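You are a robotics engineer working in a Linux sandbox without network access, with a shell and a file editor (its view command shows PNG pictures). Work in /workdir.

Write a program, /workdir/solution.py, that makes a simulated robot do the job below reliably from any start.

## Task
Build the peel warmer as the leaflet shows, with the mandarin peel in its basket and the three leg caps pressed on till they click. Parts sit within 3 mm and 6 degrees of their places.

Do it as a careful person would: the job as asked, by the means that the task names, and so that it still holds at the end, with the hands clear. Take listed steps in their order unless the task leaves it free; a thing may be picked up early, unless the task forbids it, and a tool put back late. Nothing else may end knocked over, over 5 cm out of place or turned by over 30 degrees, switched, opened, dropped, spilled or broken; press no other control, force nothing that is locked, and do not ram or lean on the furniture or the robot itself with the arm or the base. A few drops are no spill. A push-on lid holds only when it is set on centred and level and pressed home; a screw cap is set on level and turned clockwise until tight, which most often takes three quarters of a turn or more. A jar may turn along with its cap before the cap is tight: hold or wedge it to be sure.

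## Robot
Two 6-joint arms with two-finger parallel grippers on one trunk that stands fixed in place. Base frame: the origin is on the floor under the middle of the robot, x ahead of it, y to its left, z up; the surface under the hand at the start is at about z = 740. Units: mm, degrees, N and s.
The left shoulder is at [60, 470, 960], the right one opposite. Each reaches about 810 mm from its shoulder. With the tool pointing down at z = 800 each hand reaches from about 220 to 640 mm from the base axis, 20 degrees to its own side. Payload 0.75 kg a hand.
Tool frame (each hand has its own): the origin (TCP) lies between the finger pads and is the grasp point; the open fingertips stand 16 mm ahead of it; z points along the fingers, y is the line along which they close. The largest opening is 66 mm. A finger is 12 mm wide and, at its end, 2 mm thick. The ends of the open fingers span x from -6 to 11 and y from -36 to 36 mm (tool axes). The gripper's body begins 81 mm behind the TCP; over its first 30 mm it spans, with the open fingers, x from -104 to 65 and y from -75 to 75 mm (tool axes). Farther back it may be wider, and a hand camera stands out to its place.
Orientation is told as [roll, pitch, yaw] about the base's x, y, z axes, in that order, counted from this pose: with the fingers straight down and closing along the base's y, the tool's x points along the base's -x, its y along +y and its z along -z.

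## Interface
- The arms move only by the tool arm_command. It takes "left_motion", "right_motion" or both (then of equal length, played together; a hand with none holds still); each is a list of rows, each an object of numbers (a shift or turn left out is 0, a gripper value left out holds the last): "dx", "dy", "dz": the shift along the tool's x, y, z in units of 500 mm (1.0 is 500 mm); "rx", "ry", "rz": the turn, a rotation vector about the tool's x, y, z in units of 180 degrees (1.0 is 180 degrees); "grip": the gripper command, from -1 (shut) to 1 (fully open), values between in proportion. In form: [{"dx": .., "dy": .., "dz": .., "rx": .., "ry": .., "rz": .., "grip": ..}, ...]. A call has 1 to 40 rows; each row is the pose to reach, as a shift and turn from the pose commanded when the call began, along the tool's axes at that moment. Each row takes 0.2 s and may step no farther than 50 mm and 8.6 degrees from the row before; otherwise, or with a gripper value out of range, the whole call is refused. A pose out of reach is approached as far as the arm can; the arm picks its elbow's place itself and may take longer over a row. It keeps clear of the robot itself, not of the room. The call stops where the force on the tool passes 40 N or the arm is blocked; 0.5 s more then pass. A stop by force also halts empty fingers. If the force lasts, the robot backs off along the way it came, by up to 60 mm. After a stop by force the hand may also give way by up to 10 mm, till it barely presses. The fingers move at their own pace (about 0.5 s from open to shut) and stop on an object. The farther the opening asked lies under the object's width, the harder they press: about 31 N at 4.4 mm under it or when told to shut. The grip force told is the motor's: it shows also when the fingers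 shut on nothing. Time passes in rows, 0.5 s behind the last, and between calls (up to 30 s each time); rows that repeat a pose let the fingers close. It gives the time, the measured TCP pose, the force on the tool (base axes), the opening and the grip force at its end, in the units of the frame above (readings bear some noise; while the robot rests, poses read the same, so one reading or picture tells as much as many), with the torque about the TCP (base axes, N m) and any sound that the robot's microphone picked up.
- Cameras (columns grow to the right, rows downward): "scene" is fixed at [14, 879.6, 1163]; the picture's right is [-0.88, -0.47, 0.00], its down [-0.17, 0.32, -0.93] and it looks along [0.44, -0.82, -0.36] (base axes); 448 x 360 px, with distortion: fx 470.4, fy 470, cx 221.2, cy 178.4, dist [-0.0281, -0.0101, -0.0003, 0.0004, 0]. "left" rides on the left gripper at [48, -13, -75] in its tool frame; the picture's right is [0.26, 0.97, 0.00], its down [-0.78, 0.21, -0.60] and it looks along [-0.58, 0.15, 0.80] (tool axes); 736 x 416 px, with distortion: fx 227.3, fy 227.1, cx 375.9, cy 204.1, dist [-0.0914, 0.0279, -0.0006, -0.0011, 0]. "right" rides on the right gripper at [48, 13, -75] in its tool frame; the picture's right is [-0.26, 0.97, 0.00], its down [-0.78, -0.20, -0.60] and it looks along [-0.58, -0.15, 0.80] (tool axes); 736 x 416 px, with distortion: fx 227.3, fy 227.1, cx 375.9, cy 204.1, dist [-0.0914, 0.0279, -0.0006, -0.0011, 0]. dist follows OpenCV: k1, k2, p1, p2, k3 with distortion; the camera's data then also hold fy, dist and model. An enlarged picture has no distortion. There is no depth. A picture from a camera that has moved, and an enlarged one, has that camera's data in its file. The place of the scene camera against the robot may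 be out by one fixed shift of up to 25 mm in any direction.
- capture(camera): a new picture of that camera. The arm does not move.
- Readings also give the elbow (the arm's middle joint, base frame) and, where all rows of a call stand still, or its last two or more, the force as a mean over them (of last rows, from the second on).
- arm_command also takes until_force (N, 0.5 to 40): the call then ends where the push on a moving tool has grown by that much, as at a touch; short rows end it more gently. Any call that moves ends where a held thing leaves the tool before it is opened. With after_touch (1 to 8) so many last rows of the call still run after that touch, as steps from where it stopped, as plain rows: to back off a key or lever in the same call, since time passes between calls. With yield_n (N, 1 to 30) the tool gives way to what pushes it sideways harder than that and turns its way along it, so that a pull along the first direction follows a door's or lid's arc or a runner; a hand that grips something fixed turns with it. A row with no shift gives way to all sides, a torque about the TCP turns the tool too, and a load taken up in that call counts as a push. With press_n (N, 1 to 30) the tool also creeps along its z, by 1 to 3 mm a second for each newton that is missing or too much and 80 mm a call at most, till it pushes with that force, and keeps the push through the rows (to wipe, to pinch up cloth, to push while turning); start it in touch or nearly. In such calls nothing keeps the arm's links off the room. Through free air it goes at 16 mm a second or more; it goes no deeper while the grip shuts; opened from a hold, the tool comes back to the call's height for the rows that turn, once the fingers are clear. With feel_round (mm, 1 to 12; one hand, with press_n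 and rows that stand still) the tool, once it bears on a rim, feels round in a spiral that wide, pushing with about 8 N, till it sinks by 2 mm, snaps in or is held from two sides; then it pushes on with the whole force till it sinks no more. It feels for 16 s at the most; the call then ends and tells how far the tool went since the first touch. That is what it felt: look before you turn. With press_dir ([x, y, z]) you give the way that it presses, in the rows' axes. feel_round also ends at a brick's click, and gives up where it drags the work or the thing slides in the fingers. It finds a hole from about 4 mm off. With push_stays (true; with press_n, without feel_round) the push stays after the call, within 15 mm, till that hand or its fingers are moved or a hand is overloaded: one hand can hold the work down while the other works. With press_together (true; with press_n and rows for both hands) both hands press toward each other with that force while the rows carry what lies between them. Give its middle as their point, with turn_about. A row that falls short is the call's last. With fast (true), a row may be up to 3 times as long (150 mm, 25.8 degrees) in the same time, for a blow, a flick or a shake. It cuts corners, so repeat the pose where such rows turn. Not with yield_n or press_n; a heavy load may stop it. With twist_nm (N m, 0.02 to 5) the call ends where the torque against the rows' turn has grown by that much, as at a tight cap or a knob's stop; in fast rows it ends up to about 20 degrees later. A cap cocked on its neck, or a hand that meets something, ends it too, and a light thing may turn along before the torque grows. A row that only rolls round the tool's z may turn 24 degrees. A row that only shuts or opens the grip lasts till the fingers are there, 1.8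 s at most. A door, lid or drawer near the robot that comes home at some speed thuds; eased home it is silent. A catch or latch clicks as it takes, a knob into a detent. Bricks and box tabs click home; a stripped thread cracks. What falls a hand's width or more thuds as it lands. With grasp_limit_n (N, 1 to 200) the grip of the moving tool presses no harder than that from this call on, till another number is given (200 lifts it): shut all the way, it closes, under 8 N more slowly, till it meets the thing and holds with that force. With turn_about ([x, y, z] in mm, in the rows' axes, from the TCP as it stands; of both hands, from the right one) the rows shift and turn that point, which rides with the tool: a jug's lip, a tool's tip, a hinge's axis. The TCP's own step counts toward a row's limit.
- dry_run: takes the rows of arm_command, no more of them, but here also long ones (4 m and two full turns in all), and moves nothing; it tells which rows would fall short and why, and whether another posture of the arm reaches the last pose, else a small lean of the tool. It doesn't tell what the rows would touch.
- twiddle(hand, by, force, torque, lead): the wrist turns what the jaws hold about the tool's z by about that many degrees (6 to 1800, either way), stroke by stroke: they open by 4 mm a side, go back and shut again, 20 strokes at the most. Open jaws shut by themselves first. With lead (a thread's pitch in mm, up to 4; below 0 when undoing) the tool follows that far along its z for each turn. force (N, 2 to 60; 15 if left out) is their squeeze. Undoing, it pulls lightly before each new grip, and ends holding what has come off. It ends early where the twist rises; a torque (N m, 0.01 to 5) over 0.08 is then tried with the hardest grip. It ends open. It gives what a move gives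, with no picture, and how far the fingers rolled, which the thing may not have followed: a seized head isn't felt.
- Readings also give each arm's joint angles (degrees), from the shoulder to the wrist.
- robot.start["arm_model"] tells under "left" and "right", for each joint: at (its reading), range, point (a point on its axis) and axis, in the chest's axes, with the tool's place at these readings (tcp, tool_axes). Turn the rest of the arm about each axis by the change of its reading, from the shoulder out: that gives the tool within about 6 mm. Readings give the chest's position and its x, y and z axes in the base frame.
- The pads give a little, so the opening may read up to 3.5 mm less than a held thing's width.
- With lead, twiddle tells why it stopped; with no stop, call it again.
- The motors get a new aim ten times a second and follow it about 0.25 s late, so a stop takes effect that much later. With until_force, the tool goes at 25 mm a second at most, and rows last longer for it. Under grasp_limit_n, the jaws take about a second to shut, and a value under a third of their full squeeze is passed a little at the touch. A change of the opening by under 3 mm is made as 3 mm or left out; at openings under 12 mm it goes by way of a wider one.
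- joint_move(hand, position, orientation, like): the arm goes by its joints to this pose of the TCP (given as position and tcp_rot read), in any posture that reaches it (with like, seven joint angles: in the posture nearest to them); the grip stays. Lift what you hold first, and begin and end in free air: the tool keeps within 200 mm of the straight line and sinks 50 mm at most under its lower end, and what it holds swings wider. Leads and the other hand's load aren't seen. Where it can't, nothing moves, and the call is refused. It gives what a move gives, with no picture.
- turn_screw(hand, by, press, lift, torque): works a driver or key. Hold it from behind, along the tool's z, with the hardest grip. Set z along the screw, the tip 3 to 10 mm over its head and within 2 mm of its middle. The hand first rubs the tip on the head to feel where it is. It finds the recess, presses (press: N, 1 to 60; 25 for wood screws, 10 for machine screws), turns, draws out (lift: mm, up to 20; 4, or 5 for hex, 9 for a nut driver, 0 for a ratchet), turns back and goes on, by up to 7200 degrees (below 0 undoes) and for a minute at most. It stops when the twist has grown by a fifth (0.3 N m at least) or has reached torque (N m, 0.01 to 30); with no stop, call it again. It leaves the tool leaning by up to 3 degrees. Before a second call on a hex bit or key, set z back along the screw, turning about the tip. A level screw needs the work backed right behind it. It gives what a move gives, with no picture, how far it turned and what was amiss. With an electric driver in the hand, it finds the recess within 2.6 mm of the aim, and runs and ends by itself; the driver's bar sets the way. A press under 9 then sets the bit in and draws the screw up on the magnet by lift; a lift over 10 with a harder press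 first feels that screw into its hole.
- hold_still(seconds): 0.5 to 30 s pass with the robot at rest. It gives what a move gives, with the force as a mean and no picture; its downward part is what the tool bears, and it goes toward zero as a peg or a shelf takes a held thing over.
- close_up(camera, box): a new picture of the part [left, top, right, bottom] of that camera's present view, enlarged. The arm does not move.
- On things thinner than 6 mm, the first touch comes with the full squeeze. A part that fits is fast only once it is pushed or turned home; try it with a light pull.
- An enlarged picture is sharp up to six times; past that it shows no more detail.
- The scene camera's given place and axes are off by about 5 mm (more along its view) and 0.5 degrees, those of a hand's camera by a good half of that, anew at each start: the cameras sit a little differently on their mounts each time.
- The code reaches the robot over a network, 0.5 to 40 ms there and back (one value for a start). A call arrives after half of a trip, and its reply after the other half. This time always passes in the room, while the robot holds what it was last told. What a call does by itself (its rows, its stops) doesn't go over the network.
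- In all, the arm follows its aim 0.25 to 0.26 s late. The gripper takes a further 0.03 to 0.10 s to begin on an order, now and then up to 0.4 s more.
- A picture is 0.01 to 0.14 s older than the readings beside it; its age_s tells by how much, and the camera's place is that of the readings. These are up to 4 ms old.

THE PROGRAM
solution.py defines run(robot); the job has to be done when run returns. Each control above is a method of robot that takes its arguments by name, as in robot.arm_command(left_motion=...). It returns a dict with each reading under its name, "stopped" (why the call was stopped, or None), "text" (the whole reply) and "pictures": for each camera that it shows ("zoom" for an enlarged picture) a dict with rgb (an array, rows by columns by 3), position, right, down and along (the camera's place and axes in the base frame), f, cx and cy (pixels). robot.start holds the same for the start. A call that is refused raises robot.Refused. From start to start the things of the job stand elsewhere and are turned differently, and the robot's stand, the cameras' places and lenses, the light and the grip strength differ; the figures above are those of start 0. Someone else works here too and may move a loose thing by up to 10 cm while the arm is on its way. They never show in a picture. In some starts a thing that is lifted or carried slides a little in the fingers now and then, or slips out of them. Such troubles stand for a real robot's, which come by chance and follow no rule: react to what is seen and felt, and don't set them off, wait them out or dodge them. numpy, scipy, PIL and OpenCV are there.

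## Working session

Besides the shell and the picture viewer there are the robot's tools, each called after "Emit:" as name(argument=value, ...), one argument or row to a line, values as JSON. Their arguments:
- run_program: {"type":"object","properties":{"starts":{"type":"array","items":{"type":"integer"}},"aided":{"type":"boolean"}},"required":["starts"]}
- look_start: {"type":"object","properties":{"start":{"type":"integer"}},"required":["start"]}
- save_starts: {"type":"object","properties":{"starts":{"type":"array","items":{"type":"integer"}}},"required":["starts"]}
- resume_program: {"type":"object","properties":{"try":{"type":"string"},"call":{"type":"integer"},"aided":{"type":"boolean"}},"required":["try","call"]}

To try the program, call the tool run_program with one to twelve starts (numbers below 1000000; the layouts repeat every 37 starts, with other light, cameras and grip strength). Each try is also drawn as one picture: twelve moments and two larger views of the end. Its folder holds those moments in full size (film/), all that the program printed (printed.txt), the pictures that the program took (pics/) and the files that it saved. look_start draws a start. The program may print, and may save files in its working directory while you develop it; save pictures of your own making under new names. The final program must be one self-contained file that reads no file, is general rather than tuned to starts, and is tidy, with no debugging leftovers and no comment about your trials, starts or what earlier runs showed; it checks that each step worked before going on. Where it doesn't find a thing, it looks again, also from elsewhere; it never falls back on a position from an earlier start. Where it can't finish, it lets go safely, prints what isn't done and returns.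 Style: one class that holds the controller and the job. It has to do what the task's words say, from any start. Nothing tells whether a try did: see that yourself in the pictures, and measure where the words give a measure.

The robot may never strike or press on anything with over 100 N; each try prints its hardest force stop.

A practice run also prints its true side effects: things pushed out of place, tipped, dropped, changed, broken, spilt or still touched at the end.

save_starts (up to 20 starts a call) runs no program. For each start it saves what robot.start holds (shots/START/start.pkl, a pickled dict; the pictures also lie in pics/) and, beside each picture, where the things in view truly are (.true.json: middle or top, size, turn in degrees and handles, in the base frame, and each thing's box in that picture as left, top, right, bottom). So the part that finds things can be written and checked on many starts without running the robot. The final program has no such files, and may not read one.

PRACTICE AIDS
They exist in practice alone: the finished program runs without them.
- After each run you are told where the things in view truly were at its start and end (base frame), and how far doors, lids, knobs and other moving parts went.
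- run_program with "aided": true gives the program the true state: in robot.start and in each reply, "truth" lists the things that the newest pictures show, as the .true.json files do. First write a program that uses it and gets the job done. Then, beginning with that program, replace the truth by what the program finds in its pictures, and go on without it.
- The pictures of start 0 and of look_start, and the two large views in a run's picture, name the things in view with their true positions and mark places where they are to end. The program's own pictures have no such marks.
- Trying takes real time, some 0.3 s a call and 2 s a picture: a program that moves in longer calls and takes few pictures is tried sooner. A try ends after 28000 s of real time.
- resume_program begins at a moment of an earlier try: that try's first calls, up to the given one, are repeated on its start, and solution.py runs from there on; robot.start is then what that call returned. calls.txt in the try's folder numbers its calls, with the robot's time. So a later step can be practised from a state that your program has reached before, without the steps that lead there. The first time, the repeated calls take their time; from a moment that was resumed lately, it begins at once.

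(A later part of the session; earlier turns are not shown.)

```bash
cd /workdir; ls; ls src tools scratch runs; wc -l src/*.py tools/*; cat tools/mk.sh
```

```text
pics
runs
scratch
shots
solution.py
src
start0
tools
runs:
003_start0
004_start0
005_start0
006_start0
007_start0
007_start22
008_start0
009_start22
010_start0
011_start0
012_start22

scratch:
E_0_left.pkl
E_0_right.pkl
E_22_left.pkl
E_22_right.pkl
F.pkl
a.png
an1.py
an2.py
an9.py
b.png
c1.py
cal.pkl
f1.py
f2.py
f3.py
f4.py
f5.py
g1.py
p1.py
p2.py
p3.py
r_0_left.pkl
r_0_right.pkl
r_22_left.pkl
r_22_right.pkl
v1.py
x1.py
x2.py
x3.py

src:
a_geom.py
b_vis.py
c_shapes.py
d_grip.py
d_kin.py
e_ctl.py
f_look.py
f_plan.py

tools:
dev.py
exp2.py
explib.py
hooks.py
kin.py
mk.sh
mont.py
summ.py
truth.py
   82 src/a_geom.py
  264 src/b_vis.py
   30 src/c_shapes.py
   76 src/d_grip.py
   95 src/d_kin.py
   96 src/e_ctl.py
   45 src/f_look.py
   87 src/f_plan.py
   99 tools/dev.py
   30 tools/exp2.py
   58 tools/explib.py
   27 tools/hooks.py
   29 tools/kin.py
    3 tools/mk.sh
   16 tools/mont.py
   13 tools/summ.py
    9 tools/truth.py
 1059 total
#!/bin/bash
# mk.sh extra.py : development build
cd /workdir; cat src/[a-y]_*.py tools/hooks.py "$@" > solution.py
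```

```bash
cd /workdir; cat src/a_geom.py src/b_vis.py
```

```text
from itertools import product
from types import SimpleNamespace as Record

import cv2
import numpy as np
from scipy.optimize import least_squares
from scipy.spatial import ConvexHull
from scipy.spatial.transform import Rotation

EX, EY, EZ = np.eye(3)


def unit(v):
    v = np.asarray(v, float)
    return v / np.maximum(np.linalg.norm(v, axis=-1, keepdims=True), 1e-9)


def turn(vector):
    """Rotation matrix of a rotation vector (radians)."""
    return cv2.Rodrigues(np.asarray(vector, float))[0]


def turn_vector(matrix):
    return Rotation.from_matrix(matrix).as_rotvec()


def swing(a, b):
    """The shortest rotation that takes direction a to direction b."""
    axis = np.cross(unit(a), unit(b))
    if np.linalg.norm(axis) < 1e-9:
        axis = 1e-9 * np.cross(a, [0.3, 0.5, 0.8])
    return turn(axis / np.linalg.norm(axis) * np.radians(angle(a, b)))


def angle(a, b):
    return np.degrees(np.arccos(np.clip(unit(a) @ unit(b), -1, 1)))


def pose(position=(0, 0, 0), rotation=np.eye(3)):
    result = np.eye(4)
    result[:3, :3], result[:3, 3] = rotation, position
    return result


def inverse(frame):
    return pose(-frame[:3, :3].T @ frame[:3, 3], frame[:3, :3].T)


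def apply(frame, points):
    return np.asarray(points, float) @ frame[:3, :3].T + frame[:3, 3]


def shifted(frame, shift):
    return pose(frame[:3, 3] + shift, frame[:3, :3])


def nudged(frame, twist):
    """A frame shifted by twist[:3] and turned about its origin by twist[3:]."""
    return pose(frame[:3, 3] + twist[:3], turn(twist[3:]) @ frame[:3, :3])


def twist_to(start, goal):
    return np.r_[goal[:3, 3] - start[:3, 3], turn_vector(goal[:3, :3] @ start[:3, :3].T)]


def about_z(degrees):
    return turn(EZ * np.radians(degrees))


def angle_of(frame):
    return np.degrees(np.linalg.norm(turn_vector(frame[:3, :3])))


def heading(frame):
    return np.degrees(np.arctan2(frame[1, 0], frame[0, 0]))


def nearest_third(frame, other):
    """Of the three like-looking turns of a frame about its axis, the one nearest to another frame."""
    return frame @ pose(rotation=about_z(120 * np.round(heading(inverse(frame) @ other) / 120)))




WIDE_BLUR = (8, 5, 3, 2, 1.3, 1.0)


def shape(*lathes):
    """A solid made of lathes: each is a list of axis places and a closed, anticlockwise
    (radius, height) outline. A third number in a corner weighs its edge in pictures."""
    faces, corners = [], []
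    for places, outline in lathes:
        points = np.array([p[:2] for p in outline], float)
        ahead = np.roll(points, -1, axis=0)
        normal = unit((ahead - points)[:, ::-1] * [1, -1])
        for place in places:
            for k, corner in enumerate(outline):
                if points[k, 0] > 0 or ahead[k, 0] > 0:
                    faces.append([*place, *points[k], *ahead[k], *normal[k]])
                if points[k, 0] > 0:
                    weight = corner[2] if len(corner) > 2 else 0.0
                    corners.append([*place, *points[k], *normal[k - 1], *normal[k], weight])
    faces = np.array(faces)
    radius = (np.hypot(faces[:, 0], faces[:, 1]) + faces[:, 2]).max()
    hull = [(x + r * np.cos(a), y + r * np.sin(a), z) for x, y, r, z, *_ in corners for a in np.arange(0, 6.2, 0.39)]
    return Record(faces=faces, corners=np.array(corners), hull=np.array(hull), wire=None,
                  radius=radius, height=faces[:, 3].max())


def hidden_by_solid(solid, frame, points, eye):
    """Which points a solid hides from the eye: rays against the cones of its faces."""
    local = inverse(frame)
    points, eye = apply(local, points), apply(local, eye)
    length = np.linalg.norm(eye - points, axis=1)[:, None]
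    ray = (eye - points) / length
    ox, oy, r0, z0, r1, z1 = solid.faces.T[:6]
    dr, dz = r1 - r0, z1 - z0
    x, y, z = points[:, :1] - ox, points[:, 1:2] - oy, points[:, 2:] - z0
    vx, vy, vz = ray[:, :1], ray[:, 1:2], ray[:, 2:]
    edge = r0 * dz + z * dr
    a = (vx * vx + vy * vy) * dz * dz - (vz * dr) ** 2 + 1e-12
    b = (x * vx + y * vy) * dz * dz - edge * vz * dr
    c = (x * x + y * y) * dz * dz - edge * edge
    root = np.sqrt(np.maximum(b * b - a * c, 0))
    hidden = np.zeros(len(points), bool)
    for t in ((-b - root) / a, (-b + root) / a):
        u, w = np.hypot(x + t * vx, y + t * vy) - r0, z + t * vz
        along = (u * dr + w * dz) / (dr * dr + dz * dz)
        on_face = (np.abs(u * dz - w * dr) < 1e-3 * np.hypot(dr, dz)) & (along >= 0) & (along <= 1)
        hidden |= (on_face & (t > 0.8) & (t < length)).any(axis=1)
    return hidden


def hidden_by_hull(planes, points, eye):
    """Which points a convex body (rows of n.x + d <= 0) hides from the eye."""
    start = points @ planes[:, :3].T + planes[:, 3]
    slope = (eye - points) @ planes[:, :3].T + 1e-12
    t = -start / slope
    enter = np.where(slope < 0, t, 0).max(axis=1)
    return np.maximum(enter, 0) < np.minimum(np.where(slope > 0, t, 1).min(axis=1), 1)


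def outline(solid, frame, eye, spacing, clear=False):
    """Points, tangents and weights along the edges that a solid shows to the eye,
    in the solid's frame. Nothing of a clear solid hides its own edges."""
    if solid.wire:
        return solid.wire
    local_eye = apply(inverse(frame), eye)
    points, tangents, weights = [], [], []
    for ox, oy, r, z, ar, az, br, bz, crease in solid.corners:
        phi = np.linspace(0, 2 * np.pi, max(12, int(2 * np.pi * r / spacing)), endpoint=False)
        out = np.c_[np.cos(phi), np.sin(phi), 0 * phi]
        ring = out * r + [ox, oy, z]
        sight = local_eye - ring
        radial = (sight * out).sum(axis=1)
        first, second = ar * radial + az * sight[:, 2] > 0, br * radial + bz * sight[:, 2] > 0
        convex = ar * bz - az * br > 0
        weight = np.where(first != second, float(convex), crease * (first | clear))
        points.append(ring)
        tangents.append(np.c_[-out[:, 1], out[:, 0], 0 * phi])
        weights.append(weight)
    for ox, oy, r0, z0, r1, z1, nr, nz in solid.faces[solid.faces[:, 6] > 0.05]:
        x, y, z = local_eye - [ox, oy, z0]
        cosine = (r0 - nz * z / nr) / max(np.hypot(x, y), 1e-6)
        count = int(round(np.hypot(r1 - r0, z1 - z0) / spacing))
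        if abs(cosine) < 1 and count:
            for phi in np.arctan2(y, x) + np.arccos(cosine) * np.array([-1, 1]):
                out = np.array([np.cos(phi), np.sin(phi), 0])
                step = out * (r1 - r0) + EZ * (z1 - z0)
                points.append(out * r0 + [ox, oy, z0] + (np.arange(count)[:, None] + 0.5) / count * step)
                tangents.append(np.tile(unit(step), (count, 1)))
                weights.append(np.ones(count))
    points, tangents, weights = (np.concatenate(x) for x in (points, tangents, weights))
    keep = weights > 0
    if not clear:
        keep[keep] = ~hidden_by_solid(solid, np.eye(4), points[keep], local_eye)
    return points[keep], tangents[keep], weights[keep]


def project(view, points):
    """Pixels and depths of points in a view."""
    local = (np.asarray(points, float) - view.frame[:3, 3]) @ view.frame[:3, :3]
    depth = np.maximum(local[..., 2:], 1.0)
    return local[..., :2] / depth * view.f + view.centre, local[..., 2]


def inside(view, pixels, margin=3):
    size = np.array(view.rgb.shape[1::-1])
    return ((pixels > margin) & (pixels < size - 1 - margin)).all(axis=-1)


def visible_edges(view, solid, frame, spacing, others=(), clear=False):
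    """The outline of a solid, less what lies outside the view or behind other things."""
    eye = view.frame[:3, 3]
    points, tangents, weights = outline(solid, frame, eye, spacing, clear)
    world = apply(frame, points)
    pixels, depth = project(view, world)
    keep = inside(view, pixels) & (depth > 20)
    for planes in view.fingers:
        keep &= ~hidden_by_hull(planes, world, eye)
    for other, other_frame in others:
        if keep.any():
            keep[keep] = ~hidden_by_solid(other, other_frame, world[keep], eye)
    return points[keep], tangents[keep], weights[keep]


def sample(image, pixels):
    pixels = pixels.astype(np.float32)
    return cv2.remap(image, pixels[..., 0], pixels[..., 1], cv2.INTER_LINEAR, borderMode=cv2.BORDER_REPLICATE)


def edge_normals(view, world, tangents):
    pixels = project(view, world)[0]
    along = unit(project(view, world + 0.1 * tangents)[0] - pixels)
    return pixels, along[:, ::-1] * [1, -1]


def edge_peaks(view, pixels, normals, reach):
    """Offsets and strengths (0 to 1) of the colour steps on each point's normal."""
    offsets = np.arange(-reach - 2, reach + 3.0)
    line = pixels[:, None] + offsets[:, None] * normals[:, None]
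    along = (normals[:, ::-1] * [1, -1])[:, None]
    strips = [sample(view.smooth, line + k * along) for k in (-2, -1, 0, 1, 2)]
    profile = np.mean(strips, axis=0)
    step = np.linalg.norm(profile[:, 2:] - profile[:, :-2], axis=2)
    sideways = np.linalg.norm(strips[3] + strips[4] - strips[0] - strips[1], axis=2)[:, 2:-2] / 3
    before, here, after = step[:, :-2], step[:, 1:-1], step[:, 2:]
    noise = view.noise * (profile[:, 2:-2].mean(axis=2) + 25)
    peak = (here > before) & (here >= after) & (here > 0.5 * noise)
    exact = offsets[2:-2] + 0.5 * (before - after) / np.minimum(before - 2 * here + after, -1e-9) * peak
    return exact, peak * here ** 2 / (here ** 2 + noise ** 2 + 9 * sideways ** 2)


def twist_rows(view, world, origin, normals):
    """How far each point's picture moves along its normal with a twist about the origin."""
    pixels, depth = project(view, world)
    rays = (pixels - view.centre) / view.f
    pull = np.c_[normals, -(normals * rays).sum(axis=1)] @ view.frame[:3, :3].T * (view.f / depth)[:, None]
    return np.c_[pull, np.cross(world - origin, pull)]


def refine(views, solid, frame, slack, others=(), clear=False, blur=(5, 3, 2, 1.3, 1.0)):
    """Fit a solid's pose to the edges in some views. Slack holds the spread (mm, degrees) that the
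    starting pose is trusted to. Gives the pose, the share of edges found and the fit's information."""
    start, prior = frame, np.diag(1 / np.repeat([slack[0], np.radians(slack[1])], 3) ** 2)
    found, information, count = 0.0, prior, 0
    for sigma in blur:
        tracks = []
        for view in views:
            scale = view.f / np.linalg.norm(frame[:3, 3] - view.frame[:3, 3])
            points, tangents, weights = visible_edges(view, solid, frame, 5 / scale, others, clear)
            if len(points) > 12:
                pixels, normals = edge_normals(view, apply(frame, points), tangents @ frame[:3, :3].T)
                tracks.append((view, points, weights, pixels, normals,
                               *edge_peaks(view, pixels, normals, int(2.5 * sigma + 2))))
        if not tracks:
            return Record(frame=start, found=0.0, information=prior, count=0)
        for _ in range(4):
            information, gradient, hits, count = prior.copy(), prior @ twist_to(frame, start), 0.0, 0.0
            for view, points, weights, pixels, normals, offsets, strength in tracks:
                world = apply(frame, points)
                gaps = offsets - ((project(view, world)[0] - pixels) * normals).sum(axis=1)[:, None]
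                match = strength * np.exp(-0.5 * (gaps / sigma) ** 2)
                total = match.sum(axis=1)
                trust = weights * total / (total + 0.25)
                rows = twist_rows(view, world, frame[:3, 3], normals)
                information += rows.T @ (rows * trust[:, None]) / (4 * sigma) ** 2
                gradient += rows.T @ (trust * (match * gaps).sum(axis=1) / (total + 1e-9)) / (4 * sigma) ** 2
                hits += weights @ match.max(axis=1)
                count += weights.sum()
            frame = nudged(frame, np.linalg.solve(information, gradient))
            found = hits / count
    return Record(frame=frame, found=found, information=information, count=count)


def make_view(picture, frame, fingers=()):
    """A picture without distortion, ready for edge search."""
    rgb = np.ascontiguousarray(picture["rgb"])
    if "dist" in picture:
        lens = np.array([[picture["f"], 0, picture["cx"]], [0, picture["fy"], picture["cy"]], [0, 0, 1]])
        plain = lens.copy()
        plain[1, 1] = picture["f"]
        rgb = cv2.undistort(rgb, lens, np.asarray(picture["dist"]), None, plain)
    smooth = cv2.GaussianBlur(rgb.astype(np.float32), (0, 0), 0.8)
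    tone = np.log(smooth + 25)
    grain = np.median(np.linalg.norm(tone[::4, 2::4] - tone[::4, :-2:4], axis=2))
    return Record(rgb=rgb, smooth=smooth, tone=tone, noise=max(0.025, 2.0 * grain), frame=frame, f=picture["f"],
                  centre=np.array([picture["cx"], picture["cy"]]), fingers=fingers)


def zoom_box(picture, camera, point, radius):
    """The part of a camera's wide picture that holds a ball."""
    centre = apply(inverse(camera), point)
    side = unit(np.cross(centre, EY))
    ring = [centre + radius * turn(unit(centre) * a) @ side for a in np.arange(12) * np.pi / 6]
    lens = np.array([[picture["f"], 0, picture["cx"]], [0, picture["fy"], picture["cy"]], [0, 0, 1]])
    pixels = cv2.projectPoints(np.array(ring), np.zeros(3), np.zeros(3), lens, np.asarray(picture["dist"]))[0][:, 0]
    size = np.array(picture["rgb"].shape[1::-1], float)
    half = size / 2 * np.clip((np.ptp(pixels, axis=0) / size).max(), 1 / 6, 1)
    middle = np.clip((pixels.min(axis=0) + pixels.max(axis=0)) / 2, half, size - half)
    return [int(round(x)) for x in np.r_[middle - half, middle + half]]


def edge_maps(view, shrink, spread):
    """For eight directions, how well an edge with that normal lies near each pixel of a shrunk view."""
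    tone = cv2.GaussianBlur(view.tone, (0, 0), 0.4 * shrink) if shrink > 1 else view.tone
    gx, gy = (cv2.Sobel(tone, cv2.CV_32F, *d, scale=0.25 * max(1, 0.6 * shrink)) for d in ((1, 0), (0, 1)))
    size = (tone.shape[1] // shrink, tone.shape[0] // shrink)
    xx, xy, yy = (cv2.resize(m.sum(axis=2)[:size[1] * shrink, :size[0] * shrink], size, interpolation=cv2.INTER_AREA)
                  for m in (gx * gx, gx * gy, gy * gy))
    power = xx + yy + 1e-9
    maps = []
    for phi in np.arange(8) * np.pi / 8:
        across = (xx * np.cos(phi) ** 2 + 2 * xy * np.cos(phi) * np.sin(phi) + yy * np.sin(phi) ** 2) / power
        match = (across ** 6 * power / (power + (2 * view.noise) ** 2)).astype(np.float32)
        maps.append(cv2.GaussianBlur(match, (0, 0), spread))
    maps = np.array(maps)
    return maps - 0.7 * maps.mean(axis=0)


def search(view, solid, frames, reach, others=(), clear=False, keep=4):
    """Slide each trial pose across the view by up to reach (mm) and give the best few places."""
    eye = view.frame[:3, 3]
    distance = np.linalg.norm(frames[0][:3, 3] - eye)
    shrink = int(np.clip(round(view.f / distance * solid.radius / 45), 1, 4))
    maps = edge_maps(view, shrink, 1.0)
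    cell = shrink * distance / view.f
    half = int(reach / cell) + 1
    padded = np.pad(maps, ((0, 0), (half, half), (half, half)))
    results = []
    for frame in frames:
        points, tangents, weights = visible_edges(view, solid, frame, 3 * cell, others, clear)
        if len(points) < 12:
            continue
        pixels, normals = edge_normals(view, apply(frame, points), tangents @ frame[:3, :3].T)
        bins = np.round(np.arctan2(normals[:, 1], normals[:, 0]) * 8 / np.pi).astype(int) % 8
        cells = np.minimum(((pixels + 0.5) / shrink).astype(int), np.array(maps.shape[:0:-1]) - 1)
        score = np.zeros((2 * half + 1, 2 * half + 1), np.float32)
        for (u, v), k, weight in zip(cells, bins, weights):
            score += weight * padded[k, v:v + 2 * half + 1, u:u + 2 * half + 1]
        v, u = np.unravel_index(score.argmax(), score.shape)
        middle = apply(frame, EZ * solid.height / 2)
        pixel = project(view, middle)[0] + shrink * np.array([u - half, v - half])
        ray = view.frame[:3, :3] @ np.r_[(pixel - view.centre) / view.f, 1]
        results.append((score.max() / (weights.sum() + 10), shifted(frame, eye + ray * project(view, middle)[1] - middle)))
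    return [frame for _, frame in sorted(results, key=lambda r: -r[0])[:keep]]
```

```bash
cd /workdir; cat src/c_shapes.py src/d_grip.py src/d_kin.py
```

```text
AXIS = [(0, 0)]
SOCKETS = [(62 * np.cos(a), 62 * np.sin(a)) for a in np.radians([0, 120, 240])]
SHAPES = {
    "base": shape((AXIS, [(0, 0), (79.8, 0), (79.8, 10, .3), (78.2, 12, .3), (0, 12)]),
                  (SOCKETS, [(5.1, 12), (11.9, 12, .3), (10.4, 30, .7), (6, 30, .5), (5.1, 28.6, .7)]),
                  (AXIS, [(0, 12), (3.6, 12, .5), (3.6, 15.6), (2.5, 17.5), (0, 17.5)]),
                  (AXIS, [(29.9, 12), (33.8, 12), (33.8, 15.2), (32.8, 16.2), (30.9, 16.2), (29.9, 15.2)])),
    "holder": shape((AXIS, [(4.5, 0), (23.5, 0), (24, .6), (24, 12, .4), (21, 12, .5), (20, 11, .5), (20, 7, .3),
                            (4.5, 7, 1)])),
    "tealight": shape((AXIS, [(0, 0), (18, 0), (19, 1), (19, 15.2), (18.75, 16, 1), (0, 16)])),
    "chimney": shape((AXIS, [(25.9, 0, 1), (29, 0, 1), (29, 52.1, 1), (25.9, 52.1, 1)])),
    "leg": shape((AXIS, [(0, 0), (2.5, 0), (4.5, 3), (4.5, 17), (7.5, 17), (7.5, 99, 1), (4, 99), (4, 116), (2, 119),
                         (0, 119)])),
    "stand": shape((AXIS, [(5.1, 0), (13.5, 0), (11, 17, .5), (5.1, 17, .5)])),
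    "ring": shape((AXIS, [(42.9, .9), (43.8, 0), (54.2, 0), (54.2, 8, .5), (43.8, 8, .3), (42.9, 7.1, .3)]),
                  (SOCKETS, [(4.9, 0), (10.7, 0), (10.7, 8, .3), (4.9, 8, .8)])),
    "cap": shape((AXIS, [(4.3, 0, .7), (7.85, 0, .3), (9, 2.1, .3), (9, 10.25, .5), (7.05, 14.35, .5), (3, 17.4, .5),
                         (0, 17.4), (0, 13), (4.3, 13)])),
    "pot": shape((AXIS, [(0, 0), (36.9, 0), (40.4, 1.5), (41.9, 5), (41.9, 38), (50, 38, .3), (50, 40.4, .7),
                         (41.9, 40.4, .3), (41.9, 55.5, 1), (39.15, 55.5, 1), (39.15, 2.3, .4), (0, 2.3)])),
    "basket": shape((AXIS, [(0, 0), (30.1, 0), (30.1, 22.4), (37.1, 29.4), (37.1, 36.3), (43, 36.3), (43, 49, 1),
                            (40.3, 49, 1), (40.3, 38.8, .3), (35.1, 38.8, .7), (35.1, 31, .7), (28.1, 24, .7),
                            (28.1, 2), (0, 2)])),
    "peel": shape((AXIS, [(12.5, 0), (15.3, 0), (17.4, 5), (18, 10), (17.4, 15), (15.3, 20, 1), (12.5, 20, 1),
                          (15, 10)])),
    "lid": shape((AXIS, [(0, 0), (39.2, 0), (39.6, 5.3, 1), (26.3, 11.5, .4), (5.8, 14.3), (5.8, 19.7), (7.9, 19.7),
                         (10, 21.7), (10, 30.6, .5), (8, 32.8, .5), (0, 32.8)])),
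}


def finger_section(z, x_low, x_high, thickness):
    """Corners of a finger's cross-section, with y counted outward from the pad at the tip. The pads toe in."""
    inner = 0.102 * (16 - z)
    return [(x, y, z) for x in (x_low, x_high) for y in (inner, inner + thickness)]


def block(x, y, z):
    return [(a, b, c) for a in x for b in y for c in z]


def cloud(corners, spacing):
    """Points over the outside of a body between two four-cornered sections."""
    first, second = np.reshape(corners, (2, 2, 2, 3)).astype(float)
    counts = [int(np.ceil(np.linalg.norm(d, axis=-1).max() / spacing)) + 1
              for d in (second - first, np.r_[first[1] - first[0], second[1] - second[0]], second[:, 1] - second[:, 0])]
    u, v, w = (g.reshape(-1, 1) for g in np.meshgrid(*(np.linspace(0, 1, n) for n in counts)))
    box = first[..., None, :] * (1 - u) + second[..., None, :] * u
    side = box[0] * (1 - v) + box[1] * v
    points = (side[0] * (1 - w) + side[1] * w)[(np.c_[u, v, w] % 1 == 0).any(axis=1)]
    return np.c_[points, np.full(len(points), 0.3 * spacing)]


TIP, KNUCKLE = finger_section(16, -5.03, 5.03, 1.63), finger_section(-5, -12.7, 9, 9.2)
WAIST, BULGE = finger_section(-33, -23, 14.3, 18.8), finger_section(-44, -27, 22, 23.5)
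ROOT, SLIDER = finger_section(-56, -28, 22, 25), finger_section(-76, -23, 16, 23)
FINGER = np.r_[cloud(TIP + KNUCKLE, 3) - [0, 0, 0, 0.9], cloud(KNUCKLE + WAIST, 7), cloud(BULGE + SLIDER, 14)]
BODY = np.concatenate([cloud(block(*box), 16) for box in (
    ((-23, 18), (-78, 78), (-76, -105)), ((22, 60), (-22, 22), (-70, -92)), ((-104, -30), (-26, 26), (-90, -130)),
    ((-26, 26), (-26, 26), (-110, -230)))])


def tip_offset(opening):
    return max(0.0, opening / 2 - 0.1)


def both_fingers(points, opening):
    outward = np.array(points, float)
    outward[:, 1] += tip_offset(opening)
    mirrored = outward.copy()
    mirrored[:, 1] *= -1
    return outward, mirrored


def finger_hulls(tool, opening, margin=1.0):
    """The fingers as convex bodies that hide things from the hand's camera."""
    return [ConvexHull(apply(tool, corners)).equations - [0, 0, 0, margin]
            for piece in (TIP + WAIST, WAIST + BULGE + ROOT + SLIDER) for corners in both_fingers(piece, opening)]


def finger_wire(opening, eye):
    """The straight edges of both fingers that the hand's camera sees."""
    apex, fork = (-1.33, 1.8, -1.55), [(5.25, 5.35, -36.3), (-17.8, 6.4, -46.6)]
    ends = [(TIP[0], TIP[2]), (TIP[0], WAIST[0]), (TIP[2], WAIST[2]), (TIP[3], WAIST[3]), (apex, fork[0]), (apex, fork[1])]
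    points, tangents = [], []
    for a, b in np.array(ends, float):
        steps = np.arange(0.5, np.linalg.norm(b - a), 0.8)[:, None]
        for side, sign in zip(both_fingers(a + steps * unit(b - a), opening), (1, -1)):
            points.append(side)
            tangents.append(np.tile(unit(b - a) * [1, sign, 1], (len(side), 1)))
    points, tangents = np.concatenate(points), np.concatenate(tangents)
    seen = ~np.any([hidden_by_hull(hull, points, eye) for hull in finger_hulls(np.eye(4), opening, -0.15)], axis=0)
    return Record(wire=(points[seen], tangents[seen], np.ones(seen.sum())), radius=25.0, height=20.0)


def distance_to(solid, frame, points):
    """Signed distances from points to a solid."""
    local = apply(inverse(frame), points)
    ox, oy, r0, z0, r1, z1 = solid.faces.T[:6]
    dr, dz = r1 - r0, z1 - z0
    u, w = np.hypot(local[:, :1] - ox, local[:, 1:2] - oy) - r0, local[:, 2:] - z0
    along = np.clip((u * dr + w * dz) / (dr * dr + dz * dz), 0, 1)
    distance = np.hypot(u - along * dr, w - along * dz).min(axis=1)
    beneath = ((u >= 0) != (u >= dr)) & ((u * dz - w * dr) * dr > 0)
    return np.where((beneath * np.sign(dr)).sum(axis=1) < 0, -distance, distance)


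BOARD = 8.0
HANDS = ("left", "right")
TOOL_DOWN = np.diag([-1.0, 1.0, -1.0])
JOINT_LOW = np.radians([-150, -60, 8, -168, 8, -168])
JOINT_HIGH = np.radians([150, 78, 150, 168, 120, 168])
TRIM_SPREAD = np.r_[[3.0] * 6, 0.1, 0.15, 0.4, 0.4, [3.5] * 3, [0.4] * 3]
SIGHTING_SPREAD = np.r_[[0.3] * 3, np.radians([0.12] * 3)]


def about_y(radians):
    return turn(EY * radians)


def leaning(azimuth, lean):
    """Tool axes with the fingers leaning toward an azimuth, the camera behind them."""
    return about_z(azimuth) @ about_y(-np.radians(lean)) @ TOOL_DOWN


def bearing(arm, point):
    return np.degrees(np.arctan2(point[1] - arm.shoulder[1], point[0] - arm.shoulder[0]))


def chain(arm, q):
    """The tool's pose at some joint angles, with each joint's axis and a point on it."""
    waist = turn(EZ * q[0])
    upper, fore = waist @ about_y(q[1]), waist @ about_y(q[1] + q[2])
    rolled = fore @ turn(EZ * q[3])
    hand = rolled @ about_y(q[4]) @ turn(EZ * q[5])
    elbow = arm.shoulder + arm.links[0] * upper[:, 2]
    wrist = elbow + arm.links[1] * fore[:, 2]
    axes = np.array([EZ, waist[:, 1], waist[:, 1], fore[:, 2], rolled[:, 1], hand[:, 2]])
    points = np.array([arm.shoulder, arm.shoulder, elbow, wrist, wrist, wrist])
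    return pose(wrist + arm.links[2] * hand[:, 2], hand), axes, points


def forward(arm, q):
    return chain(arm, q)[0]


def jacobian(arm, q, point):
    """The twist of the hand about a point, for each joint's turn."""
    _, axes, points = chain(arm, q)
    return np.vstack([np.cross(axes, point - points).T, axes.T])


def solve_joints(arm, frame):
    """Joint angles for a tool pose, with the elbow up and the wrist bent down."""
    upper, fore, tool = arm.links
    x, y, z = frame[:3, 3] - tool * frame[:3, 2] - arm.shoulder
    bend = np.arccos(np.clip((x * x + y * y + z * z - upper ** 2 - fore ** 2) / (2 * upper * fore), -1, 1))
    waist = np.arctan2(y, x)
    shoulder = np.arctan2(np.hypot(x, y), z) - np.arctan2(fore * np.sin(bend), upper + fore * np.cos(bend))
    rest = (turn(EZ * waist) @ about_y(shoulder + bend)).T @ frame[:3, :3]
    return np.array([waist, shoulder, bend, np.arctan2(rest[1, 2], rest[0, 2]),
                     np.arccos(np.clip(rest[2, 2], -1, 1)), np.arctan2(rest[2, 1], -rest[2, 0])])


def joint_errors(arm, q, trim):
    """How far the links stand from the motors' readings: an offset, and a sag under their weight."""
    tool, axes, points = chain(arm, q)
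    centres = np.array([(points[1] + points[2]) / 2, (points[2] + points[3]) / 2, tool[:3, 3] - 110 * tool[:3, 2]])
    carried = np.array([[1, 1, 1], [0, 1, 1], [0, 0, 1], [0, 0, 1]])
    levers = carried @ centres - carried.sum(axis=1)[:, None] * points[1:5]
    torque = 0.009 * (axes[1:5, 1] * levers[:, 0] - axes[1:5, 0] * levers[:, 1])
    return np.radians(trim[:6] + np.r_[0, trim[6:10] * torque, 0])


def camera_mount(arm, trim):
    return arm.mount @ pose(trim[10:13], turn(np.radians(trim[13:16])))


def camera_at(arm, q, trim):
    return forward(arm, q + joint_errors(arm, q, trim)) @ camera_mount(arm, trim)


def tool_at(arm, q):
    """Where the fingers truly are at these readings."""
    return camera_at(arm, q, arm.trim) @ inverse(arm.eye)


def joints_for(arm, tool):
    """The readings at which the fingers truly have this pose."""
    links = solve_joints(arm, tool @ arm.eye @ inverse(camera_mount(arm, arm.trim)))
    return links - joint_errors(arm, links - np.radians(arm.trim[:6]), arm.trim)


def strain(q):
    """How awkward a posture is; infinite past the joints' ends."""
    if (q < JOINT_LOW).any() or (q > JOINT_HIGH).any():
        return np.inf
    _, _, elbow, roll, pitch, spin = np.abs(np.degrees(q))
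    return (max(0, 45 - elbow) / 12) ** 2 + (max(0, 30 - pitch) / 8) ** 2 + (max(0, elbow - 125) / 12) ** 2 \
        + (roll / 90) ** 2 + (max(0, spin - 120) / 25) ** 2 + (max(0, pitch - 105) / 8) ** 2
```

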